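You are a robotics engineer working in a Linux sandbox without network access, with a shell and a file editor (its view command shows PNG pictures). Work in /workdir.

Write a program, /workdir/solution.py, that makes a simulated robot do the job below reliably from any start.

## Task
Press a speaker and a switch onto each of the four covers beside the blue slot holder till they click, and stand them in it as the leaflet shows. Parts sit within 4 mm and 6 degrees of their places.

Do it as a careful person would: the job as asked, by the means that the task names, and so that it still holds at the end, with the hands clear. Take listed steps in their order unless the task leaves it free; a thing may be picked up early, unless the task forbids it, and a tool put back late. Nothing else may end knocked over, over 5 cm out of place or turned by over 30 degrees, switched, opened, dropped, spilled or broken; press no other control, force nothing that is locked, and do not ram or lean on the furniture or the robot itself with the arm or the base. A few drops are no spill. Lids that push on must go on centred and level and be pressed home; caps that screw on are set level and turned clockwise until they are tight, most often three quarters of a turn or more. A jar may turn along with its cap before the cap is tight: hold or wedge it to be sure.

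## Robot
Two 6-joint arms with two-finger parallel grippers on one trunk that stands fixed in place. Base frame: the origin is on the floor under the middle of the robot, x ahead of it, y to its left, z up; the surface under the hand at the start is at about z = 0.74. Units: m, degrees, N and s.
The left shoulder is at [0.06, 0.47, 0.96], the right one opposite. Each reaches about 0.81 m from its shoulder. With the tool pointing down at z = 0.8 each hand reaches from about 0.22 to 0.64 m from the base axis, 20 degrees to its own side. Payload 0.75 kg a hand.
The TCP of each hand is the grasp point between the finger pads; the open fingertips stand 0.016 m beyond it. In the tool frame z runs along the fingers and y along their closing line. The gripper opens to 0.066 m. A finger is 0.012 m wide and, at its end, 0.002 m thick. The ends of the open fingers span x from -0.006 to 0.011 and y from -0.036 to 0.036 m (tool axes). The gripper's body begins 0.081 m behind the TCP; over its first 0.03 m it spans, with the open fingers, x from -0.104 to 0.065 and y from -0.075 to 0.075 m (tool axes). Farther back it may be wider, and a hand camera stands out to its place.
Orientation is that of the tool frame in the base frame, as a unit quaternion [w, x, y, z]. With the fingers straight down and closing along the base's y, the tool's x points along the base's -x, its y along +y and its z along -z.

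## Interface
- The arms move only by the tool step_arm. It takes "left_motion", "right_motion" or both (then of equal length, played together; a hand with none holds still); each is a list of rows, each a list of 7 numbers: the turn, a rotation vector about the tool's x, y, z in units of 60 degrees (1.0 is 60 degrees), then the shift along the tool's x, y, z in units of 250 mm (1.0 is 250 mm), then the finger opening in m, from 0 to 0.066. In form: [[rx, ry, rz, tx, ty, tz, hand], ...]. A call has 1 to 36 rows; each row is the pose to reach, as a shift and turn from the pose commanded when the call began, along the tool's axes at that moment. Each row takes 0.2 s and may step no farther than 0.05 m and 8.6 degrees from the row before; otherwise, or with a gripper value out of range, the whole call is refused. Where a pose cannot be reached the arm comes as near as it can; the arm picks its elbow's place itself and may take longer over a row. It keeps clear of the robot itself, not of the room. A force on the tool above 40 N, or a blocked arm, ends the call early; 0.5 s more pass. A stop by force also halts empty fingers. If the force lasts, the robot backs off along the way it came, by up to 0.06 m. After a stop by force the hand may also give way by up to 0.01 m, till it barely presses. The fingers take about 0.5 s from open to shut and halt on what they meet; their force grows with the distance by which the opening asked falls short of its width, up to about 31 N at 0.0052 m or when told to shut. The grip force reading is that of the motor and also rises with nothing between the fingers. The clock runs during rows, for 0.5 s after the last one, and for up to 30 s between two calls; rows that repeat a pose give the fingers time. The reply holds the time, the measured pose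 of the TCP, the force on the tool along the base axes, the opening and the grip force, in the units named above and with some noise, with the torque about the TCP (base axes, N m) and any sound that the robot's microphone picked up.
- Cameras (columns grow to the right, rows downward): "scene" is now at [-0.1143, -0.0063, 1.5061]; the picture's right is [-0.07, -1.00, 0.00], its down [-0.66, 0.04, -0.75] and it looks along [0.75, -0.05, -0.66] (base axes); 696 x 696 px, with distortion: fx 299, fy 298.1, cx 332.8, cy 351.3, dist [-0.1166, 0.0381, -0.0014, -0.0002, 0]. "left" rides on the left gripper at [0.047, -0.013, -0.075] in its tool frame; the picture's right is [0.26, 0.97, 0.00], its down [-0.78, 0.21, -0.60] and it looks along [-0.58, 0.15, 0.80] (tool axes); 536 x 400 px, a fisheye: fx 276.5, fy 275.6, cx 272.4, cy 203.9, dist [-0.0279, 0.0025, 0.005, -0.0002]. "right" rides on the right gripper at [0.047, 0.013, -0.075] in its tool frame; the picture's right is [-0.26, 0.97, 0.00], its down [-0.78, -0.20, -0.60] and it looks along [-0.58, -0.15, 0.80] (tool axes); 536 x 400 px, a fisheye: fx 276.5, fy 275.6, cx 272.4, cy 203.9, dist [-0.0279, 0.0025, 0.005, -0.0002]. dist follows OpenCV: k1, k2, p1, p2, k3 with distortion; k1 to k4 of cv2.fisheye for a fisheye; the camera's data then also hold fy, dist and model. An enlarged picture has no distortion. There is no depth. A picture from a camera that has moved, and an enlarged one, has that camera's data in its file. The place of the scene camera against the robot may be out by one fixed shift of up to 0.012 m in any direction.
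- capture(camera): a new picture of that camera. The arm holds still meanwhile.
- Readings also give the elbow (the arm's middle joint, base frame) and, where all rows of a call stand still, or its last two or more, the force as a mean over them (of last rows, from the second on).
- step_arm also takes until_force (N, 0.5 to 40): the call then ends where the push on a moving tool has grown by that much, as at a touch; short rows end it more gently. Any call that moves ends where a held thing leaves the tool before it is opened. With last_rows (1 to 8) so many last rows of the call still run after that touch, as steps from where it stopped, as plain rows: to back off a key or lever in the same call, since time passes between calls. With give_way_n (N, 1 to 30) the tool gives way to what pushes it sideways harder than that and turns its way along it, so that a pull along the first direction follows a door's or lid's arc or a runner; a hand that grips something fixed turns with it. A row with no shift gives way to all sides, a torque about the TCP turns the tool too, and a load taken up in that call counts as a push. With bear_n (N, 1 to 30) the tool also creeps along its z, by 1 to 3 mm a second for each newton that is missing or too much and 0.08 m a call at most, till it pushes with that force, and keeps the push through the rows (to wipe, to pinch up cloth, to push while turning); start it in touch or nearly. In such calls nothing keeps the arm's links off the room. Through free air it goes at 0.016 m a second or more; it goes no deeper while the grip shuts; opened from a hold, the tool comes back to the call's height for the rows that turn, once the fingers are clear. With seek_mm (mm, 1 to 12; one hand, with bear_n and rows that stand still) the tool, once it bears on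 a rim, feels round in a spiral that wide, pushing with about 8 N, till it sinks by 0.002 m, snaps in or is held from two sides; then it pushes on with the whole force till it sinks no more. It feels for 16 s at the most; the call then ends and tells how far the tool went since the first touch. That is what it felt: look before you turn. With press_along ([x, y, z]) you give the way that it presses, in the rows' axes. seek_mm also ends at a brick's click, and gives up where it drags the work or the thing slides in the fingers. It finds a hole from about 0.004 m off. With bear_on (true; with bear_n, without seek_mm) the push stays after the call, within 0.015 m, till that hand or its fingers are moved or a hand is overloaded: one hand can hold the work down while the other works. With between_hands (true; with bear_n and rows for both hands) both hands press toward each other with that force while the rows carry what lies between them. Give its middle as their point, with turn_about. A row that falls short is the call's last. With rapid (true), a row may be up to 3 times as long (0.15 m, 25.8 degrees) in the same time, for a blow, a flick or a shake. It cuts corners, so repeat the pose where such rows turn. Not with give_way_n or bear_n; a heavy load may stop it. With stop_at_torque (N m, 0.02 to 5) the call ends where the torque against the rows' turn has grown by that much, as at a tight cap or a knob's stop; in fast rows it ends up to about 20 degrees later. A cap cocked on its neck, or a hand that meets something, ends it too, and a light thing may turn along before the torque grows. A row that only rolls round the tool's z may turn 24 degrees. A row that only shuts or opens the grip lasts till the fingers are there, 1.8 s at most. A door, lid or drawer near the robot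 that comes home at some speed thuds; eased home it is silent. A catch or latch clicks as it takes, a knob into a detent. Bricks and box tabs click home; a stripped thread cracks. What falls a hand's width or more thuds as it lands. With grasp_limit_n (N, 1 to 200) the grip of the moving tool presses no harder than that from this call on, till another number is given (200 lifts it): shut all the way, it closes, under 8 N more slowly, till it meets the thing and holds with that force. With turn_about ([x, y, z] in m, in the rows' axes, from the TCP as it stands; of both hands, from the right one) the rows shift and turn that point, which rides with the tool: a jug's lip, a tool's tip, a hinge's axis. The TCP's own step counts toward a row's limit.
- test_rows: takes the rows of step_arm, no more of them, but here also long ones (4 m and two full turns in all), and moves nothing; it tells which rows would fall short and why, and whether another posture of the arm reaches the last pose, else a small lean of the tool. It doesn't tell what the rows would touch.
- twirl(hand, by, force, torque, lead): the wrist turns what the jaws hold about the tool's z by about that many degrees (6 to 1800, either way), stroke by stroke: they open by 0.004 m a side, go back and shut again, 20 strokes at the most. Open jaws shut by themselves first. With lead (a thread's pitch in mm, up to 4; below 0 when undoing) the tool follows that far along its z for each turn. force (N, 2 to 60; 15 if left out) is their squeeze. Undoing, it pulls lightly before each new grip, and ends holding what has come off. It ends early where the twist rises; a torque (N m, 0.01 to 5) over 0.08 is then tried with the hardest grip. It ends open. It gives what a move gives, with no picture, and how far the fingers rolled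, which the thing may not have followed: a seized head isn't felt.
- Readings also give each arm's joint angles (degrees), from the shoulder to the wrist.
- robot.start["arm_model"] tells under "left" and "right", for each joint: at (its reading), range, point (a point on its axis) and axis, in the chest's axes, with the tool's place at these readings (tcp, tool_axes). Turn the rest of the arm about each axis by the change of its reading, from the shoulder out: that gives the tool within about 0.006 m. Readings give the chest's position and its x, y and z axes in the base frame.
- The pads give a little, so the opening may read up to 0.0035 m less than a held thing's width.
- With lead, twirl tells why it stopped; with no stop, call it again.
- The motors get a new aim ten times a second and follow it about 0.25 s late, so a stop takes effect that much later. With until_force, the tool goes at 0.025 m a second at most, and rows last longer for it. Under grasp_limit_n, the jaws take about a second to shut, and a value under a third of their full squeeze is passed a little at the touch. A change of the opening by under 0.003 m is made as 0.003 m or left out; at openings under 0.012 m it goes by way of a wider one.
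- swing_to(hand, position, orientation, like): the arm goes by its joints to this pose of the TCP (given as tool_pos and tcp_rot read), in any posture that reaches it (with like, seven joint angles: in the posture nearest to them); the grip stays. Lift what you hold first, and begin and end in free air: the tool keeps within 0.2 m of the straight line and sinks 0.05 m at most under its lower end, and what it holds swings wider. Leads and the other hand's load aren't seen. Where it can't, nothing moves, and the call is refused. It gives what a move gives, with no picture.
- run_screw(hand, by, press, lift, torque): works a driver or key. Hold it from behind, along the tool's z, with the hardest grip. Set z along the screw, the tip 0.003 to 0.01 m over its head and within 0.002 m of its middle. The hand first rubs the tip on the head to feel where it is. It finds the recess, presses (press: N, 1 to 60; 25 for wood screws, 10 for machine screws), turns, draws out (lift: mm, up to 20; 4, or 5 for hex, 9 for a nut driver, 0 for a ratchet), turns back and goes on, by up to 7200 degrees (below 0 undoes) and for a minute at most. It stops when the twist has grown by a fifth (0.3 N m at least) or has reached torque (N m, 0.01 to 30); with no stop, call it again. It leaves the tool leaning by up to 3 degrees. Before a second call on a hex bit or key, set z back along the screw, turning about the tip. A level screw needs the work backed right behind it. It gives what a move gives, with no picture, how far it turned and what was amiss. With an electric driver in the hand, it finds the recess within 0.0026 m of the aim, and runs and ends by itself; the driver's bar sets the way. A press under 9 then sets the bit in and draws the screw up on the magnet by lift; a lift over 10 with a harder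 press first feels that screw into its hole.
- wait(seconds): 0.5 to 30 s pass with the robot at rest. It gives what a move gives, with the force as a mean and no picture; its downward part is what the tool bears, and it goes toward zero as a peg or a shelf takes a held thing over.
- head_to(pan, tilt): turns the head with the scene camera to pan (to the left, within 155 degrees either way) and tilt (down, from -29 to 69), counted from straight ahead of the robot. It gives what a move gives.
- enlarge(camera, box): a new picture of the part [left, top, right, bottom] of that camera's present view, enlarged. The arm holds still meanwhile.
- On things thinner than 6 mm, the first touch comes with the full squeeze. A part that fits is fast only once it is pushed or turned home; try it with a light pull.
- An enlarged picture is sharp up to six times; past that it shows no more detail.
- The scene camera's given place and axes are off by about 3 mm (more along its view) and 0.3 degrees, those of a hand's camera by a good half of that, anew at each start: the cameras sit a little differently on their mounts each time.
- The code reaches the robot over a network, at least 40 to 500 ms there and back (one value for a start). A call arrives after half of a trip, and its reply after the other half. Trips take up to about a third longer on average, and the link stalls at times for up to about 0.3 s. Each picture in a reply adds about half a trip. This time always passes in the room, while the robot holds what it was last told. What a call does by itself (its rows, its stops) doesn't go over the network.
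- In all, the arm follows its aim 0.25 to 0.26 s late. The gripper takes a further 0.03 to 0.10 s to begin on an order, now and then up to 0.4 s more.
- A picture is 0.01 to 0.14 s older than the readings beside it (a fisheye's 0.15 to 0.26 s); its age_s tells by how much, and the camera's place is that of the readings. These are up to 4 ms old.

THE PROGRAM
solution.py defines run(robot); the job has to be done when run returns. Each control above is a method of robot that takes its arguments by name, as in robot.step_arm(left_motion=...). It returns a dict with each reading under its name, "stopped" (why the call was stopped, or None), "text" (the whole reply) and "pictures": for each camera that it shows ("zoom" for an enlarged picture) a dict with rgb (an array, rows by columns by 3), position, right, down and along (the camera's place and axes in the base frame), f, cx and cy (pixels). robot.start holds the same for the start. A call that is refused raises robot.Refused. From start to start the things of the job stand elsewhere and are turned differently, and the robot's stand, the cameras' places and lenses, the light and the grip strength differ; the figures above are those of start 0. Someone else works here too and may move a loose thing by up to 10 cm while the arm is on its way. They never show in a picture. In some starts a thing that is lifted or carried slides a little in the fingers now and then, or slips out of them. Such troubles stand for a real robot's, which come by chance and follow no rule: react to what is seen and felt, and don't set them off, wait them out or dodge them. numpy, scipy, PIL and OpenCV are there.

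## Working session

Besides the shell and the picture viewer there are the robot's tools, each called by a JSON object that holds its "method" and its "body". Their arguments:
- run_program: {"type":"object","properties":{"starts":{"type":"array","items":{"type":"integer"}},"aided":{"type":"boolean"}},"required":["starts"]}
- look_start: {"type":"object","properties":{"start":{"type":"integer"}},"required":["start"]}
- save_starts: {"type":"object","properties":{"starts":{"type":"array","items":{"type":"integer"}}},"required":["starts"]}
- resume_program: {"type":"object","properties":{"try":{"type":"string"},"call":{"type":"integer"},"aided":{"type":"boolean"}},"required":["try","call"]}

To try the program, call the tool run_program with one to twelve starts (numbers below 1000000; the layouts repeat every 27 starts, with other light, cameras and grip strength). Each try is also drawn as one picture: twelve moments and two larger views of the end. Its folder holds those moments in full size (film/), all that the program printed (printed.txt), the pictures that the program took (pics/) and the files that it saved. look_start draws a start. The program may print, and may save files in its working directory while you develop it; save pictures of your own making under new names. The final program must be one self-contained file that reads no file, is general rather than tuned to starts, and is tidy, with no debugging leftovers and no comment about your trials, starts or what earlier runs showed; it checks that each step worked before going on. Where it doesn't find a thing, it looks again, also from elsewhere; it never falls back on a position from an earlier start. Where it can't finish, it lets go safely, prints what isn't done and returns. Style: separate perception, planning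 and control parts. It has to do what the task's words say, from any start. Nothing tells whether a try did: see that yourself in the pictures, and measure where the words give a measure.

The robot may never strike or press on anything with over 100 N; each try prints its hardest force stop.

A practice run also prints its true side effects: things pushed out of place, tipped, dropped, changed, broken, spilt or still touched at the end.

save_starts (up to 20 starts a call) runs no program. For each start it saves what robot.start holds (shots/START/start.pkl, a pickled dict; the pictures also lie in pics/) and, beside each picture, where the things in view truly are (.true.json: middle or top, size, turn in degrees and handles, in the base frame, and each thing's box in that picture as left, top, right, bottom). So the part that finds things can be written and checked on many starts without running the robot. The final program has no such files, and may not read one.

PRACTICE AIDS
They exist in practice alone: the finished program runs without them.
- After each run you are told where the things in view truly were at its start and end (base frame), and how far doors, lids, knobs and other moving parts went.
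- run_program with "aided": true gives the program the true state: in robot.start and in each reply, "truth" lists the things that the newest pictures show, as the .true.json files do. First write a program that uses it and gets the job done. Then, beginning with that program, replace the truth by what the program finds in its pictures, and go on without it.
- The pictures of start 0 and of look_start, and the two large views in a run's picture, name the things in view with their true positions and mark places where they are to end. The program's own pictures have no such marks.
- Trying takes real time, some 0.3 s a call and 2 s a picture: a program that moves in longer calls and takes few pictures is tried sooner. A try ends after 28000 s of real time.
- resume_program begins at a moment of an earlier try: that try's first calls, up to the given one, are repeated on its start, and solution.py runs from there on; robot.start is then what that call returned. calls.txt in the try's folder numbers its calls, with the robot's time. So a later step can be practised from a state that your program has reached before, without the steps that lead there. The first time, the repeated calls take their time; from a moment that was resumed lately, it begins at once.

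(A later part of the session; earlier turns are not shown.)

```bash
cd /workdir && sed -n 1,420p src/h_task.py
```

```text
# ======================================================================================
# The job: each step looks, moves, and checks that it worked.
# ======================================================================================

PARTS = ("speaker", "switch")


class Job:
    def __init__(self, robot):
        self.left, self.right = self.arms = [Arm(robot, side) for side in SIDES]
        self.head, self.finders = Head(robot), {kind: PartFinder(kind) for kind in PARTS}
        self.holder = self.holder_from_head = self.scene = None
        self.calibrated, self.stand_error = False, 0.0
        self.standing, self.current = 0, None
        self.fallen, self.rescues_left = None, 0
        self.failed_grasps, self.failed_places = [], []

    # ---- getting about

    def go(self, arm, goal, pace=50):
        """By a free route to a posture or a pose of the tool."""
        q = goal if goal.ndim == 1 else arm.posture(goal)
        if q is None:
            raise Trouble(f"the {arm.side} arm cannot reach {goal[:3, 3].round()}")
        arm.travel(Workspace(self.scene, self.left.held, self.right.held).route(arm, q), pace)

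    def park(self, *arms):
        for arm in arms:
            if not arm.parked:
                self.go(arm, REST)
                arm.swing(REST)

    def other(self, arm):
        return self.left if arm is self.right else self.right

    def survey(self):
        self.park(*self.arms)
        wide = self.head.look(apply(self.holder, (240, -60, 0)), 700)
        close = self.head.look(apply(self.holder, (0, -180, 0)), 420)
        self.scene = Scene(wide, close, self.holder, self.standing)

    def search(self, wanted):
        """The things that `wanted` lists; where the head has seen none, the hands' cameras look over the table."""
        for arm, x, y in ((self.left, 0, -180), (self.right, 170, -170), (self.right, 330, -130),
                          (self.right, 200, 50), (self.left, -150, -160)):
            point = apply(self.holder, (x, y, 0))
            q = None if wanted() else plan_far_look(arm, point, 0, 15)
            if q is not None:
                self.park(self.other(arm))
                arm.asked_opening = OPEN
                self.go(arm, q)
                self.scene.add_view(arm.look(point, 400), point)
        return wanted()

    # ---- preparing

    def prepare(self):
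        for arm in self.arms:
            for q in ((10, 5, 90, 0, 25, 0), (25, -5, 85, 0, 25, 0), (0, 10, 90, 0, 45, 0)):
                arm.swing(np.array(q, float))
                arm.grip(44)
                if calibrate_mount(arm):
                    break
            arm.swing(REST)
        for point, span in (((530, 130, TABLE), 420), ((530, 130, TABLE), 650), ((530, 0, TABLE), 900)):
            view = self.head.look(point, span)
            fit = find_holder(view)
            if fit:
                self.holder = levelled(fit.T, view.eye)
                break
        else:
            raise Trouble("the slot holder is not to be seen")
        self.survey()
        self.calibrate()

    def calibrate(self):
        """Lets each hand's camera look at the holder and at covers from several sides."""
        marks = [self.holder] + [cover.T for cover in self.scene.covers]
        if len(marks) < 2:
            raise Trouble("no cover is to be seen")
        calibration = Calibration(self.arms, marks)
        for arm in self.arms:
            covers = 3 * sorted(range(1, len(marks)), key=lambda k: np.linalg.norm(marks[k][:3, 3] - arm.shoulder))
            second, third = (0, covers[1]) if arm is self.left else covers[1:3]
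            arm.asked_opening = OPEN
            for mark, roll, lean in ((covers[0], 0, 15), (covers[0], 70, 15), (second, 60, 20), (second, 0, 0),
                                     (second, -70, 20), (third, 0, 40)):
                point = calibration.marks[mark][:3, 3]
                q = plan_far_look(arm, point, roll, lean)
                if q is not None:
                    self.go(arm, q)
                    calibration.sight(arm, arm.look(point, 290), mark)
            self.park(arm)
            if calibration.count(arm) < 3:
                raise Trouble(f"the {arm.side} hand's camera does not find the covers")
        self.head.shift, self.holder_from_head = calibration.scene_shift, calibration.scene_shift @ self.holder
        self.holder, self.calibrated = calibration.marks[0], True

    # ---- taking and leaving things

    def take(self, arm, thing, grasp, limit):
        """Grips a thing that the hand has come to, and lifts it."""
        arm.grip(0, limit)
        if abs(arm.opening - grasp.width) > 1.1:
            arm.let_go(grasp.opening)
            arm.move(arm.tool @ shift(z=-30))
            raise Trouble(f"the {arm.side} hand missed a {thing.kind}")
        arm.held, arm.grasp = thing, grasp.T
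        arm.move(shift(z=HOVER) @ arm.tool, pace=25)

    def lay(self, arm, T, opening):
        """Lays the thing held down at a pose on the table, which it meets early if it has slid in the fingers."""
        thing = arm.held
        self.go(arm, shift(z=HOVER) @ T @ arm.grasp, 35)
        arm.gets_to(shift(z=-0.5) @ T @ arm.grasp, 3, 8, inv(arm.grasp)[:3, 3], -UP, cant=0)
        thing.T = T
        arm.let_go(opening)
        arm.move(shift(z=HOVER) @ arm.tool)

    def see_load(self, arm):
        """Looks how the thing lies in the fingers, where it may have slid."""
        kind, T = arm.held.kind, arm.load
        if arm.opening < 3:
            raise Trouble(f"the {arm.side} hand lost a {kind}")
        axis, centre = arm.grasp[:3, 1], apply(arm.grasp, TIP - (0, 0, 3))
        if kind == "cover":
            fit = fit_raised_cover(arm.look(apply(T, (0, 10, 0)), 260), T, arm.held.fitted, axis, centre)
        elif kind == "speaker":
            fit = fit_speaker(arm.look(T[:3, 3], 48), T, (1.5, 1.5, 0.4, 2, 2, 8), 5)
        else:
            room, axes = ((0.7, 1.5, 1.5, 4, 1.5, 1.5), [axis]) if arm.opening < 9 else ((1.5,) * 3 + (4,) * 3, ALL_AXES)
            fit = fit_switch(arm.look(apply(T, SWITCH_MIDDLE), 50), T, room, 7, axes, 24)
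        if fit:
            arm.grasp = inv(fit.T) @ arm.tool
        return fit is not None

    # ---- covers

    def see_cover(self, arm, cover):
        for span, reach in ((240, 14), (330, 45)):
            view = arm.look(cover.at, span)
            if not lies_flat(cover.T):
                fit = fit_fallen_cover([view], [cover.T], cover.fitted, 0.0)
                found = fit and fit.T
            else:
                fit = fit_cover(view, cover.T, slack(3, 1.5, 1.2, 0.3), reach)
                found = fit and flat(*fit.T[:2, 3], yaw_of(fit.T), fit.T[2, 3])
            if fit:
                cover.T = found
                return
        raise Trouble("a cover is not where it was")

    def take_cover(self, arm, cover, grasp):
        self.park(self.other(arm))
        arm.asked_opening = grasp.opening
        self.go(arm, cover.T @ shift(z=HOVER + 20) @ grasp.T)
        arm.move(cover.T @ shift(z=25) @ grasp.T, pace=25)
        self.see_cover(arm, cover)
        arm.approach(cover.T @ grasp.T, 2.5, 1.5, way=-cover.T[:3, 2], cant=0)
        self.take(arm, cover, grasp, 200)
        if not lies_flat(cover.T):
            arm.move(shift(*20 * cover.T[:3, 2]) @ arm.tool, pace=20)
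        if not self.see_load(arm):
            raise Trouble("the cover does not lie in the fingers as it should")

    def carry_cover(self, cover, target, arm, grasp):
        self.take_cover(arm, cover, grasp)
        self.lay(arm, target, grasp.opening)
        try:
            self.see_cover(arm, cover)
        except Trouble:
            self.lose(cover)
            raise

    def drag_cover(self, cover, arm, touch, by):
        """Draws a cover over the table with the fingertips on its plate."""
        self.park(self.other(arm))
        arm.asked_opening = DRAG_OPENING
        self.go(arm, shift(z=HOVER) @ cover.T @ touch)
        self.see_cover(arm, cover)
        arm.approach(shift(z=-1.5) @ cover.T @ touch, 4, 4, way=-UP, cant=0)
        arm.drag(shift(*by) @ cover.T @ touch, 8)
        cover.T = shift(*by) @ cover.T
        arm.move(shift(z=HOVER) @ arm.tool)

    def bring_cover(self):
        """Gives the cover to work on once it lies in reach of both hands, and None while there is more to do."""
        scene = self.scene
        covers = self.search(lambda: scene.claim(self.current) if self.fitted else scene.covers)
        if not covers:
            raise Trouble("the next cover is not to be seen")
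        self.current = covers[0] if self.fitted else None
        strays = [part for part in scene.speakers + scene.switches
                  if self.failures(part) < 3 and any(part.lies_on(cover, 2) for cover in covers)]
        if strays:
            self.pick_part(strays, None)
            return None
        what, thing, *how = plan_next_cover(scene, self.arms, covers, self.next_stand, self.missing)
        if what == "drag":
            self.drag_cover(thing, *how)
        elif what == "clear":
            self.pick_part([thing], None, how)
        elif how[1]:
            self.carry_cover(thing, *how)
        return thing if what == "bring" else None

    def see_fallen(self, cover):
        """Looks from the head, and then from up to three more sides, how a cover has fallen."""
        point = cover.at * (1, 1, 0) + (0, 0, TABLE + 35)
        fit = find_fallen_cover(self.scene, cover, [self.head.look(point, 450)], point)
        point = fit.T[:3, 3] if fit else point
        views = [self.head.look(point, 320)]
        near, far = sorted(self.arms, key=lambda arm: np.linalg.norm(point - arm.shoulder))
        for arm, roll, lean in ((near, 0, 20), (near, 70, 30), (far, 0, 25)):
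            q = plan_far_look(arm, point, roll, lean)
            if q is not None:
                self.park(self.other(arm))
                arm.asked_opening = OPEN
                self.go(arm, q)
                views.append(arm.look(point, 320))
        fit = find_fallen_cover(self.scene, cover, views, point)
        if fit is None:
            raise Trouble("the fallen cover is not to be seen")
        cover.T = fit.T

    def rescue(self, cover):
        """Lays a cover that has left the fingers flat again, or stands it if it is complete; False if more is to do."""
        self.see_fallen(cover)
        if lies_flat(cover.T):
            return True
        scene, arms, stand = self.scene, self.arms, self.next_stand
        if cover is self.current and not self.missing and plan_standing(Workspace(scene, cover), arms[0], cover.T, stand):
            self.stand_cover(cover)
        elif plan := plan_bench(scene, arms, cover, stand, self.missing) or plan_aside(scene, arms, cover):
            self.carry_cover(cover, *plan[1:])
        elif plan := plan_freeing(scene, arms, cover):
            self.drag_cover(cover, *plan[1:])
            return False
        else:
            raise Trouble("the fallen cover is out of reach")
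        return True

    @property
    def fitted(self):
        return self.current.fitted if self.current else []

    @property
    def missing(self):
        return [kind for kind in PARTS if kind not in self.fitted]

    @property
    def next_stand(self):
        return self.holder @ STANDS[self.standing]

    def stand_cover(self, cover):
        arm, aimed = self.left, self.next_stand @ shift(x=-self.stand_error)
        plan = plan_standing(Workspace(self.scene, cover), arm, cover.T, aimed)
        if plan is None:
            raise Trouble("the cover has left the reach of the left hand")
        grasp = plan[1]
        self.take_cover(arm, cover, grasp)
        way = raising(self.holder, arm.grasp)[int(slope(cover.T) > 45):]
        self.go(arm, way[0], 35)
        arm.move(*way[1:], entry(aimed, arm.grasp)[0], pace=30)
        for _ in range(3):
            self.see_load(arm)
            if self.lower_into(arm, aimed):
                break
            arm.move(*entry(aimed, arm.grasp)[3::-1], pace=15)
        else:
            raise Trouble("the cover does not go into its slot")
        arm.let_go(grasp.opening)
        cover.T = aimed
        arm.move(arm.tool @ shift(z=-60), pace=20)
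        near = self.see_standing(arm, cover)
        error = self.measure_standing()
        if error is None and not near:
            self.lose(cover)
            raise Trouble("the cover does not stand in its slot")
        if error is not None:
            self.stand_error += error
            if abs(error) > 2.2:
                self.slide_standing(arm, cover, grasp, -error)
        self.standing, self.current = self.standing + 1, None

    def lower_into(self, arm, stand):
        """Tells whether the cover held has gone down to the slot's floor."""
        foot, up, sag = apply(inv(arm.grasp), COVER_FOOT), stand[:3, 1], 0.0
        for T in entry(stand, arm.grasp)[1:]:
            arm.move(shift(*sag * up) @ T, pace=12)
            high = (apply(arm.tool, foot) - apply(T, foot)) @ up
            if high > 7:
                return False
            sag = np.clip(sag - 0.7 * high, -2, 5)
        arm.settle(shift(*(sag - 4) * up) @ T)
        return True

    def see_standing(self, arm, cover):
        fit = fit_raised_cover(arm.look(apply(cover.T, (0, -10, 0)), 300), cover.T, PARTS, (1, 0, 0), COVER_FOOT)
        if fit and alike(fit.T, cover.T, (12, 9)):
            cover.T = fit.T
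            return True
        return False

    def measure_standing(self):
        """How far along its slot the newest cover stands from the middle; None where its parts don't show there."""
        self.park(self.left)
        T = self.holder_from_head @ STANDS[self.standing] @ SETTLING
        fit = fit_seated_parts(self.head.look(apply(T, (40, 25, 10)), 170), T)
        return fit and apply(inv(T), apply(fit.T, (40, 25, 0)))[0] - 40

    def slide_standing(self, arm, cover, grasp, by):
        """Moves a standing cover along its slot."""
        self.go(arm, cover.T @ grasp.T @ shift(z=-60))
        if self.see_standing(arm, cover):
            arm.approach(cover.T @ grasp.T, 2.5, 1.5, cant=0)
            arm.grip(0)
            T, up = shift(*by * cover.T[:3, 0]) @ arm.tool, cover.T[:3, 1]
            arm.move(shift(*6 * up) @ arm.tool, shift(*6 * up) @ T, pace=10)
            arm.settle(T)
            arm.let_go(grasp.opening)
            arm.move(arm.tool @ shift(z=-60), pace=20)

    # ---- speakers and switches

    def examine(self, part):
        """Looks from two sides how a part lies that was only glimpsed; tells whether it is one."""
        arm = min(self.arms, key=lambda arm: np.linalg.norm(part.at - arm.shoulder) - 120 * arm.sign)
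        point = part.at + (SPEAKER_MIDDLE if part.kind == "speaker" else 0)
        self.park(self.other(arm))
        arm.asked_opening = 50
        for rolls in ((20, -50), (-20, 55)):
            views = []
            for roll in rolls:
                q = plan_close_look(Workspace(self.scene), arm, point, roll)
                if q is None:
                    return False
                self.go(arm, q)
                views.append(arm.look(point, 64))
            fit = self.finders[part.kind].find(views, point, 9)
            if fit.share > (0.5 if part.kind == "switch" else 0.35) and fit.hits > 120:
                part.glimpse, part.T = False, fit.T
                self.scene.settle(part, views)
                if part.kind == "switch":
                    self.find_knob(part, knob_shows(views, fit.T))
                return True
        return False

    def find_knob(self, part, evidence):
        """Turns a switch's pose the right way round, looking under it where the knob hasn't shown."""
        if abs(evidence) < 0.4:
            looks = [(cost + 3 * arm.parked, arm, q) for arm in self.arms
                     for cost, q in plan_side_looks(Workspace(self.scene), arm, part.T)]
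            for _, arm, q in sorted(looks, key=lambda look: look[0])[:3]:
                self.park(self.other(arm))
                arm.asked_opening = 50
                self.go(arm, q)
                view = arm.look(apply(part.T, SWITCH_MIDDLE), 50)
                fit = fit_switch(view, part.T, (2, 2, 2, 3, 3, 3), 8, ALL_AXES, 4)
                evidence += knob_shows([view], fit.T) if fit else 0
                if abs(evidence) > 0.4:
                    break
        if evidence < 0:
            part.T = part.T @ turn(z=180)

    def see_part(self, arm, part, room, reach):
        if part.kind == "speaker":
            fit = fit_speaker(arm.look(part.at, 28 + 2 * reach + 12), part.T, slack(room, 6, room / 2, 0.5), reach)
        else:
            view = arm.look(apply(part.T, SWITCH_MIDDLE), 40 + 2 * reach)
            view.screens += self.other(arm).fingers
            fit = fit_switch(view, part.T, (room, room, room, 3, 3, 3), reach, ALL_AXES, 4)
        if fit is None:
            raise Trouble(f"a {part.kind} is not where it was")
        part.T = fit.T

    def come_to(self, arm, part, grasp):
        """Brings the open fingers round a small part, looking at it on the way."""
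        arm.asked_opening = grasp.opening
        self.go(arm, part.T @ grasp.T @ shift(z=-35))
        self.see_part(arm, part, 2.5, 12 if part.kind == "speaker" else 8)
        arm.move(arm.before(part.T @ grasp.T), pace=20)
        self.see_part(arm, part, 1.2, 3)
        arm.approach(part.T @ grasp.T, 1.2, 0.9)

    def failures(self, part):
        return sum(np.linalg.norm(part.at - place) < 20 for place in self.failed_places)

    def choose_part(self, parts, seat):
        """The plan for picking the easiest of the parts, and that part; None where the fingers have room at none."""
        options = []
        for part in sorted(parts, key=lambda part: 300 * self.failures(part) + np.linalg.norm(part.at[:2] - (350, 60))):
            if (part.glimpse or self.failures(part) and part.kind == "speaker") and not self.examine(part):
                self.failed_places.append(part.at)
                continue
            dark_behind = part.kind == "switch" and any(part.lies_on(cover, 12) for cover in self.scene.covers)
            plan = plan_picking(self.scene, self.arms, part, None if dark_behind else seat, self.failed_grasps)
            options += [(*plan, part)] if plan else []
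            if options and cheapest(options)[0] < 7:
                break
        return cheapest(options)

    def attempt(self, arm, part, grasp):
        """Brings the hand to a part, and notes the attempt so that another would be made differently."""
        self.park(self.other(arm))
        self.failed_places.append(part.at)
        self.failed_grasps.append(part.T @ grasp.T)
        self.come_to(arm, part, grasp)

    def nudge(self, parts):
        """Pushes one of the parts with shut fingers to where they have room to take it."""
        plans = [(plan_nudge(self.scene, self.arms, part, self.failed_grasps), part)
                 for part in parts if not part.glimpse]
        plan = cheapest((*plan, part) for plan, part in plans if plan)
        if plan is None:
            self.failed_places += [part.at for part in parts if not part.glimpse]
            raise Trouble("no part can be picked")
        _, arm, grasp, by, part = plan
        self.attempt(arm, part, grasp)
        arm.move(shift(*by) @ part.T @ grasp.T, pace=5)
```

```bash
cd /workdir && sed -n 421,600p src/h_task.py; cat src/d_scene.py
```

```text
        arm.move(shift(*HOVER * UP - 3 * unit(by)) @ arm.tool, pace=20)

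    def pick_part(self, parts, seat, keep_free=()):
        """Gives the arm that holds one of the parts ready for the seat; None if one was only laid better."""
        plan = self.choose_part(parts, seat)
        if plan is None:
            self.nudge(parts)
            return None
        _, arm, grasp, then, part = plan
        self.attempt(arm, part, grasp)
        self.take(arm, part, grasp, 15)
        if then == "fit":
            return arm
        self.see_load(arm)
        plan = then == "hand over" and plan_handover(Workspace(self.scene, part), arm, self.other(arm), arm.grasp, seat)
        if plan:
            return self.hand_over(arm, *plan[1:])
        self.set_down(arm, keep_free)
        return None

    def set_down(self, arm, keep_free=()):
        plan = plan_setting_down(self.scene, self.arms, arm, keep_free)
        if plan is None:
            raise Trouble(f"there is no room to lay the {arm.held.kind} down")
        self.lay(arm, plan[1], arm.opening + 9)

    def hand_over(self, giver, T, grasp):
        taker, part = self.other(giver), giver.held
        self.go(giver, T @ giver.grasp, 35)
        giver.send([giver.slack(giver.q)])
        if not self.see_load(giver):
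            raise Trouble("the switch is not to be seen in the fingers")
        part.T = giver.load
        self.come_to(taker, part, grasp)
        taker.grip(0, 200)
        if abs(taker.opening - grasp.width) > 1.1:
            taker.let_go(grasp.opening)
            taker.move(taker.tool @ shift(z=-HOVER))
            raise Trouble("the second hand missed the switch")
        giver.let_go(38)
        taker.held, taker.grasp = part, grasp.T
        giver.move(giver.tool @ shift(z=-HOVER), pace=20)
        self.park(giver)
        return taker

    def fit_part(self, cover, kind):
        self.search(lambda: [part for part in self.scene.parts(kind) if self.failures(part) < 2])
        arm = self.pick_part(self.scene.parts(kind), cover.T @ SEATS[kind])
        if arm is None:
            return False
        part, arm.snapped = arm.held, False
        arm.grip(0)
        for attempt in range(4):
            self.go(arm, plan_hover(arm, cover.T @ SEATS[kind] @ arm.grasp, cover.at), 35)
            self.see_load(arm)
            self.see_cover(arm, cover)
            T = cover.T @ SEATS[kind] @ arm.grasp
            arm.move(shift(z=25) @ T, pace=25)
            if arm.gets_to(shift(z=1.5) @ T, 0.8, 2.5, inv(arm.grasp)[:3, 3], -UP):
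                arm.press(22)
                if attempt and not arm.snapped:
                    arm.press_home(20, 3)
            if arm.snapped:
                arm.grip(arm.opening + 12)
                if arm.snapped:
                    break
                arm.grip(0)
            arm.move(shift(z=25) @ arm.tool, pace=15)
            arm.swing(arm.q)
        else:
            raise Trouble(f"the {kind} does not snap in")
        arm.held = None
        cover.fitted.append(kind)
        self.scene.parts(kind).remove(part)
        arm.move(shift(z=HOVER) @ arm.tool, pace=25)
        if not arm.snapped:
            cover.fitted.remove(kind)
            raise Trouble(f"the {kind} has come off again")
        arm.swing(arm.q)
        return True

    # ---- the whole

    def advance(self):
        if self.rescues_left:
            self.rescues_left -= 1
            if self.rescue(self.fallen):
                self.rescues_left = 0
            return
        self.survey()
        cover = self.bring_cover()
        if cover:
            self.current = cover
            if not self.missing:
                self.stand_cover(cover)
                return
            for kind in self.missing:
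                if not self.fit_part(cover, kind):
                    break

    def lose(self, cover):
        self.fallen, self.rescues_left = cover, 4

    def recover(self):
        """After a trouble: brings the hands back to rest, and lays down what they hold."""
        for arm in sorted(self.arms, key=lambda arm: arm.held is not None):
            arm.pause()
            if arm.held and arm.opening > 3:
                self.unload(arm)
            elif not arm.parked and self.scene:
                self.withdraw(arm)
            if self.scene:
                self.park(arm)

    def withdraw(self, arm):
        """Opens an empty hand and draws it back; a cover that it has lost is noted where it left the fingers."""
        if arm.held and arm.held.kind == "cover":
            arm.held.T = shift(z=TABLE - apply(arm.load, FOOTPRINT)[:, 2].min()) @ arm.load
            self.lose(arm.held)
        arm.let_go(max(arm.opening, min(arm.opening + 12, 40)))
        with contextlib.suppress(Trouble):
            arm.move(arm.tool @ shift(z=-35), pace=20)
        arm.swing(arm.q)

    def unload(self, arm):
        if arm.held.kind == "cover":
            self.lay(arm, arm.held.T, COVER_GRASPS[0].opening)
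        else:
            arm.move(shift(z=20) @ arm.tool, pace=20)
            arm.swing(arm.q)
            self.see_load(arm)
            self.set_down(arm)

    def work(self):
        """Goes on, through a limited number of troubles, until all covers stand."""
        troubles, steps, troubled = 0, 0, False
        while self.standing < len(STANDS) and troubles < 14 and steps < 60:
            try:
                if troubled:
                    self.recover()
                troubled = False
                if not self.calibrated:
                    self.prepare()
                steps += 1
                self.advance()
            except Trouble as trouble:
                troubles, troubled = troubles + 1, True
                print(f"Trying again: {trouble}.")

    def finish(self):
        for _ in range(2):
            with contextlib.suppress(Trouble):
                self.recover()
        if self.standing < len(STANDS):
            fitted = " and ".join(self.fitted) or "no part"
            print(f"Not done: {self.standing} of {len(STANDS)} covers stand in the holder; the next has {fitted} on it.")
        else:
            print("Done: all covers stand in the holder, each with its speaker and switch.")


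def run(robot):
    job = Job(robot)
    job.work()
    job.finish()
# ======================================================================================
# Perception, part 4: the table as a whole.
# ======================================================================================

class Thing:
    """A thing at the pose T, with the kinds of parts fitted to it. Of a mere glimpse only the place is known."""

    def __init__(self, kind, T, fitted=(), glimpse=False):
        self.kind, self.T, self.fitted, self.glimpse = kind, T, list(fitted), glimpse

    @property
    def at(self):
        return self.T[:3, 3]

    def hulls(self):
        hulls = HULLS["glimpse" if self.glimpse else self.kind]
        hulls = hulls + [apply(SEATS[kind], hull) for kind in self.fitted for hull in HULLS[kind]]
        return [apply(self.T, hull) for hull in hulls]

    def lies_on(self, cover, margin=0.0):
        return (np.abs(apply(inv(cover.T), self.at)[:2]) < COVER_HALF + margin).all()


class Relief:
    """The height over the table of what lies on it, on a grid of 1 mm."""

    def __init__(self, origin, heights, beyond=100.0):
        self.origin, self.heights, self.beyond = origin, heights, beyond

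    def cells(self, points):
        return np.int32(np.round(points[..., :2] - self.origin))

    def add(self, things):
        for hull in sorted((hull for thing in things for hull in thing.hulls()), key=lambda hull: hull[:, 2].max()):
            low, high = np.maximum(self.cells(hull.min(0)), 0), np.maximum(self.cells(hull.max(0)) + 1, 0)
            part = self.heights[low[1]:high[1], low[0]:high[0]]
            if part.size:
                mask = cv2.fillConvexPoly(np.zeros(part.shape, np.uint8), cv2.convexHull(self.cells(hull) - low), 1)
                np.maximum(part, mask * np.float32(hull[:, 2].max() - TABLE), out=part)
        return self

    def at(self, points):
        x, y = np.moveaxis(self.cells(points), -1, 0)
        rows, columns = self.heights.shape
        heights = self.heights[np.clip(y, 0, rows - 1), np.clip(x, 0, columns - 1)]
        return np.where((y < 0) | (y >= rows), np.maximum(heights, self.beyond), heights)

    def clearance(self, points):
        return (points[..., 2] - TABLE - self.at(points)).min(-1)

    def widened(self, by):
        return Relief(self.origin, cv2.dilate(self.heights, disc(by)))

    def landing(self, eye, point, height):
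        """Where the line of sight through the point comes down to `height` over what lies there."""
        line = eye + (point - eye) * ((np.arange(TABLE + 30, TABLE, -0.5) - eye[2]) / (point[2] - eye[2]))[:, None]
        return line[np.argmax(line[:, 2] <= TABLE + self.at(line) + height)]


def disc(radius):
    return cv2.getStructuringElement(cv2.MORPH_ELLIPSE, (2 * radius + 1, 2 * radius + 1))


def magnet_spots(whiteness):
    """How much whiter each spot of a top view is than all of a speaker's rim around it."""
    rim = [np.roll(whiteness, np.int32(np.round(p[1::-1])), (0, 1)) for p in circle((1.5, 0, 0), 9.3, 16)[0]]
    return cv2.GaussianBlur(whiteness, (0, 0), 3) - np.max(rim, 0)


class Scene:
    """The things on the table, from a wide picture of the covers and a closer one of the parts board."""
    CLUTTER, LEVEL = 25.0, TABLE + 8

    def __init__(self, wide, close, holder, standing):
        self.eye = close.eye
        self.fixed = [Thing("holder", holder)] + [Thing("cover", holder @ T, SEATS) for T in STANDS[:standing]]
        centre = apply(holder, (220, -60, 0))
        self.covers = [Thing("cover", levelled(fit.T, wide.eye)) for fit in find_covers(wide, centre, 340, 7)]
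        self.boards = [Thing("board", fit.T) for fit in find_boards(close, apply(holder, (0, -180, 0)), 220)]
        top = self.from_above([wide, close])
        self.origin = top.points[0, 0, :2]
        self.green = np.uint8(top.seen & (off_mat(cv2.GaussianBlur(top.rgb, (0, 0), 1)) < 0.5))
        behind_edge = np.maximum.accumulate(cv2.morphologyEx(self.green, cv2.MORPH_OPEN, disc(2)), 1)
        self.table = cv2.morphologyEx(behind_edge, cv2.MORPH_CLOSE, np.ones((201, 1), np.uint8)) > 0
        self.speakers, self.switches = self.find_parts(close, top)
        self.clutter = self.find_clutter(top)

    def from_above(self, views):
        return TopView(views, self.fixed[0].at[:2] + (-70, -150), (310, 450), self.LEVEL, 1.0)

    def add_view(self, view, point):
        """Adds the things that a picture from elsewhere shows round a point."""
        def add(known, found, apart):
            known += [new for new in found if all(np.linalg.norm(new.at - old.at) > apart for old in known)]

        add(self.covers, [Thing("cover", levelled(fit.T, view.eye)) for fit in find_covers(view, point, 200, 4)], 60)
        top = self.from_above([view])
        for known, found in zip((self.speakers, self.switches), self.find_parts(view, top)):
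            add(known, found, 15)
        self.clutter = self.find_clutter(top)

    @property
    def things(self):
        return self.fixed + self.covers + self.boards + self.speakers + self.switches

    def parts(self, kind):
        return self.speakers if kind == "speaker" else self.switches

    def claim(self, earlier):
        """Lists the cover nearest to where one lay earlier; the parts fitted to that are not loose ones."""
        near = sorted((cover for cover in self.covers if np.linalg.norm((cover.at - earlier.at)[:2]) < 115),
                      key=lambda cover: np.linalg.norm(cover.at - earlier.at))[:1]
        for cover in near:
            cover.fitted = earlier.fitted
            for kind in cover.fitted:
                self.parts(kind)[:] = [part for part in self.parts(kind)
                                       if np.linalg.norm(apply(inv(cover.T @ SEATS[kind]), part.at)[:2]) > 14]
        return near

    def relief(self, *without):
        return Relief(self.origin, self.clutter.copy()).add([t for t in self.things if t not in without])

    def free_room(self, *without, overhang=0, level=0.0):
        """How far each place is from the nearest edge or thing higher than `level`, laid out like a relief."""
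        free = (self.relief(*without).heights <= level) & (self.table | np.roll(self.table, -overhang, 1))
        distances = cv2.distanceTransform(np.pad(np.uint8(free)[1:-1, 1:-1], 1), cv2.DIST_L2, 5)
        return Relief(self.origin, distances, 0.0)

    def bare(self, things):
        return Relief(self.origin, np.zeros(self.table.shape, np.float32)).add(things)

    def settle(self, part, views):
        """Sets the board right by close views of a part, and raises the part out of what it lies on."""
        for board in self.boards:
            fit = Fit(views, BOARD, board.T, slack(2, 1, 1.5), reaches(views[0], part.at, 4), 3.0)
            if fit.hits > 12 and fit.share > 0.3:
                board.T = flat(*fit.T[:2, 3], yaw_of(fit.T))
        ground = Relief(self.origin, cv2.erode(self.bare(self.covers + self.boards).heights, disc(3)))
        part.T = shift(z=np.clip(-ground.clearance(np.vstack(part.hulls())), 0, 4)) @ part.T

    def white(self, view):
        """The colour of white in a picture."""
        spots = [board.T @ shift(x, -10, BOARD_TOP) for board in self.boards for x in (-66, -36, 0, 36, 66)]
        whites = [np.percentile(patch(view, T, 8), 70, axis=0) for T in spots if view.shows(T[None, :3, 3])[0]]
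        return np.median(whites, 0) if whites else np.percentile(view.rgb, 98, axis=(0, 1))

    def find_parts(self, view, top):
        """Speakers show as a bright magnet in a dark green ring, and switches by their copper."""
        ground, eye = self.bare(self.covers + self.boards), view.eye
        rgb = cv2.GaussianBlur(top.rgb, (0, 0), 1) * np.float32(200 / self.white(view))
        magnets = magnet_spots(rgb.min(-1) / 200)
        peaks = (magnets == cv2.dilate(magnets, disc(10))) & (magnets > 0.2) & self.table
        spots = [ground.landing(eye, p, SPEAKER_HEIGHT) for p in top.points[peaks] if self.in_the_open(p, eye)]
        poses = [turned_to_tab(view, shift(*p - SPEAKER_HEIGHT * UP)) for p in spots]
        speakers = [Thing("speaker", T, glimpse=not self.on_pedestal(T)) for T in poses]
        copper = (warmth(rgb + 25) > 0.02) & (rgb[..., 0] > 45) & self.table
        copper = np.uint8(copper & (cv2.dilate(np.uint8(peaks), disc(15)) == 0))
        count, labels, stats, _ = cv2.connectedComponentsWithStats(cv2.morphologyEx(copper, cv2.MORPH_CLOSE, disc(2)))
        glints = [top.points[labels == k].mean(0) for k in range(1, count)
                  if stats[k, cv2.CC_STAT_AREA] >= 40 and stats[k, 2:4].max() <= 45]
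        filled = Relief(self.origin, cv2.morphologyEx(ground.heights, cv2.MORPH_CLOSE, disc(3)))
        glints = [filled.landing(eye, p, 5.0) for p in glints if self.in_the_open(p, eye)]
        return speakers, [Thing("switch", shift(*p), glimpse=True) for p in glints]

    def on_pedestal(self, T):
        return any(gap(board.T @ pedestal, T)[0] < 4 for board in self.boards for pedestal in PEDESTALS)

    def in_the_open(self, point, eye):
        """Whether a point of the top view lies short of the leaflets and isn't hidden by the holder's load."""
        holder = self.fixed[0].T
        standing = [Solid.box((-70, -75, -5), (70, 80, 25)).placed(thing.T) for thing in self.fixed[1:]]
        x, y, _ = apply(inv(holder), point)
        return -240 < x < 420 and y < (190 if x > 80 else -92) and not any(s.hides(eye, point) for s in standing)

    def painted(self, hulls):
        """A map of the places that the hulls lie over."""
        mask = np.zeros_like(self.green)
        for hull in hulls:
            cv2.fillConvexPoly(mask, cv2.convexHull(np.int32(hull[:, :2] - self.origin)), 1)
        return mask

    def find_clutter(self, top):
        """Heights assumed for all that is neither mat nor a known thing, the leaflets behind included."""
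        hulls = [hull for thing in self.things for hull in thing.hulls()]
        known = self.painted(np.vstack([hull, cast(self.eye, hull, self.LEVEL)]) for hull in hulls)
        unknown = np.uint8(self.table & (self.green == 0) & (cv2.dilate(known, disc(6)) == 0))
        heights = self.CLUTTER * np.float32(cv2.morphologyEx(unknown, cv2.MORPH_OPEN, disc(5)))
        heights[apply(inv(self.fixed[0].T), top.points)[..., 1] > 228] = 300
        return heights


class Clues:
    """What one picture tells of a cover at any pose: a dark area with a border round it and four bright beads."""
    BORDER = rounded_outline(COVER_HALF, 9.0, 8.0)

    def __init__(self, scene, view, known):
        top, self.scene, self.eye = scene.from_above([view]), scene, view.eye
        taken = scene.painted(cast(view.eye, hull, scene.LEVEL) for cover in known for hull in cover.hulls())
        dark, rgb = np.float32(top.darkness()), np.log(cv2.GaussianBlur(top.rgb, (0, 0), 0.7) + 10)
        area = np.minimum((2 * dark - 1) * (top.seen & scene.table), 1 - cv2.dilate(taken, disc(3)))
        spots = np.clip(2 * cv2.morphologyEx(rgb.min(-1), cv2.MORPH_TOPHAT, disc(4)) - 0.3, 0, 1)
        self.area, self.spots = cv2.GaussianBlur(area, (0, 0), 3), spots * top.seen * cv2.blur(dark, (11, 11))
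        self.light = np.where(top.seen, rgb.max(-1), np.nan)

    def merit(self, poses, blur):
        def shown(layer, points):
            return Relief(self.scene.origin, layer, 0.0).at(cast(self.eye, apply_each(poses, points), self.scene.LEVEL))

        outward = blur * np.cross(self.BORDER[1], UP)
        rise = np.nan_to_num(shown(self.light, self.BORDER[0] + outward) - shown(self.light, self.BORDER[0] - outward))
        border = 0.6 * np.clip(rise / 0.5, 0, 1) + 0.4 * np.clip(np.abs(rise) / 0.12, 0, 1)
        spots = cv2.GaussianBlur(cv2.dilate(self.spots, disc(int(0.8 * blur))), (0, 0), blur / 2)
        turned = (unit(self.eye - poses[:, :3, 3]) * poses[:, :3, 2]).sum(1)
        area = np.abs(turned) * shown(self.area, COVER_FACE).mean(1)
        return border.mean(1) + 0.7 * (area + (turned > 0) * shown(spots, COVER_TERMINALS).mean(1))


def find_fallen_cover(scene, cover, views, point):
    """Finds where a cover has come to lie round the point, at whatever slope."""
    clues = [Clues(scene, view, [c for c in scene.fixed[1:] + scene.covers if c is not cover]) for view in views]
    tilts = [(0, 0)] + [(by * x, by * y) for by in (25, 60) for x, y in ((1, 0), (-1, 0), (0, 1), (0, -1))]
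    poses = np.array([flat(point[0] + x, point[1] + y, 0, TABLE + 45) @ turn(*tilted) @ turn(z=yaw) for tilted in tilts
                      for yaw in range(0, 360, 30) for x in range(-120, 121, 24) for y in range(-120, 121, 24)])
    chance = np.random.default_rng(0)
    for spread in (24, 20, 16, 12, 12, 9, 9, 7, 7, 5, 5, 4, 3, 3, 2):
        height = apply_each(poses, Clues.BORDER[0])[..., 2].min(1) - TABLE
        merit = np.mean([clue.merit(poses, max(1.5, spread / 1.5)) for clue in clues], 0)
        merit -= np.maximum(0, np.abs(height - 22) - 22) / 140
        best = np.array(unlike(poses[np.argsort(-merit)[:400]], 24, (max(spread, 5),) * 2))
        poses = np.vstack([best, best @ turn(z=180), scattered(best, spread, 58, chance)])
    for view in views:
        view.screens += [solid.placed(scene.fixed[0].T) for solid in HOLDER.solids[2:]]
    return fit_fallen_cover(views, best[:4], cover.fitted, 1.5)
```

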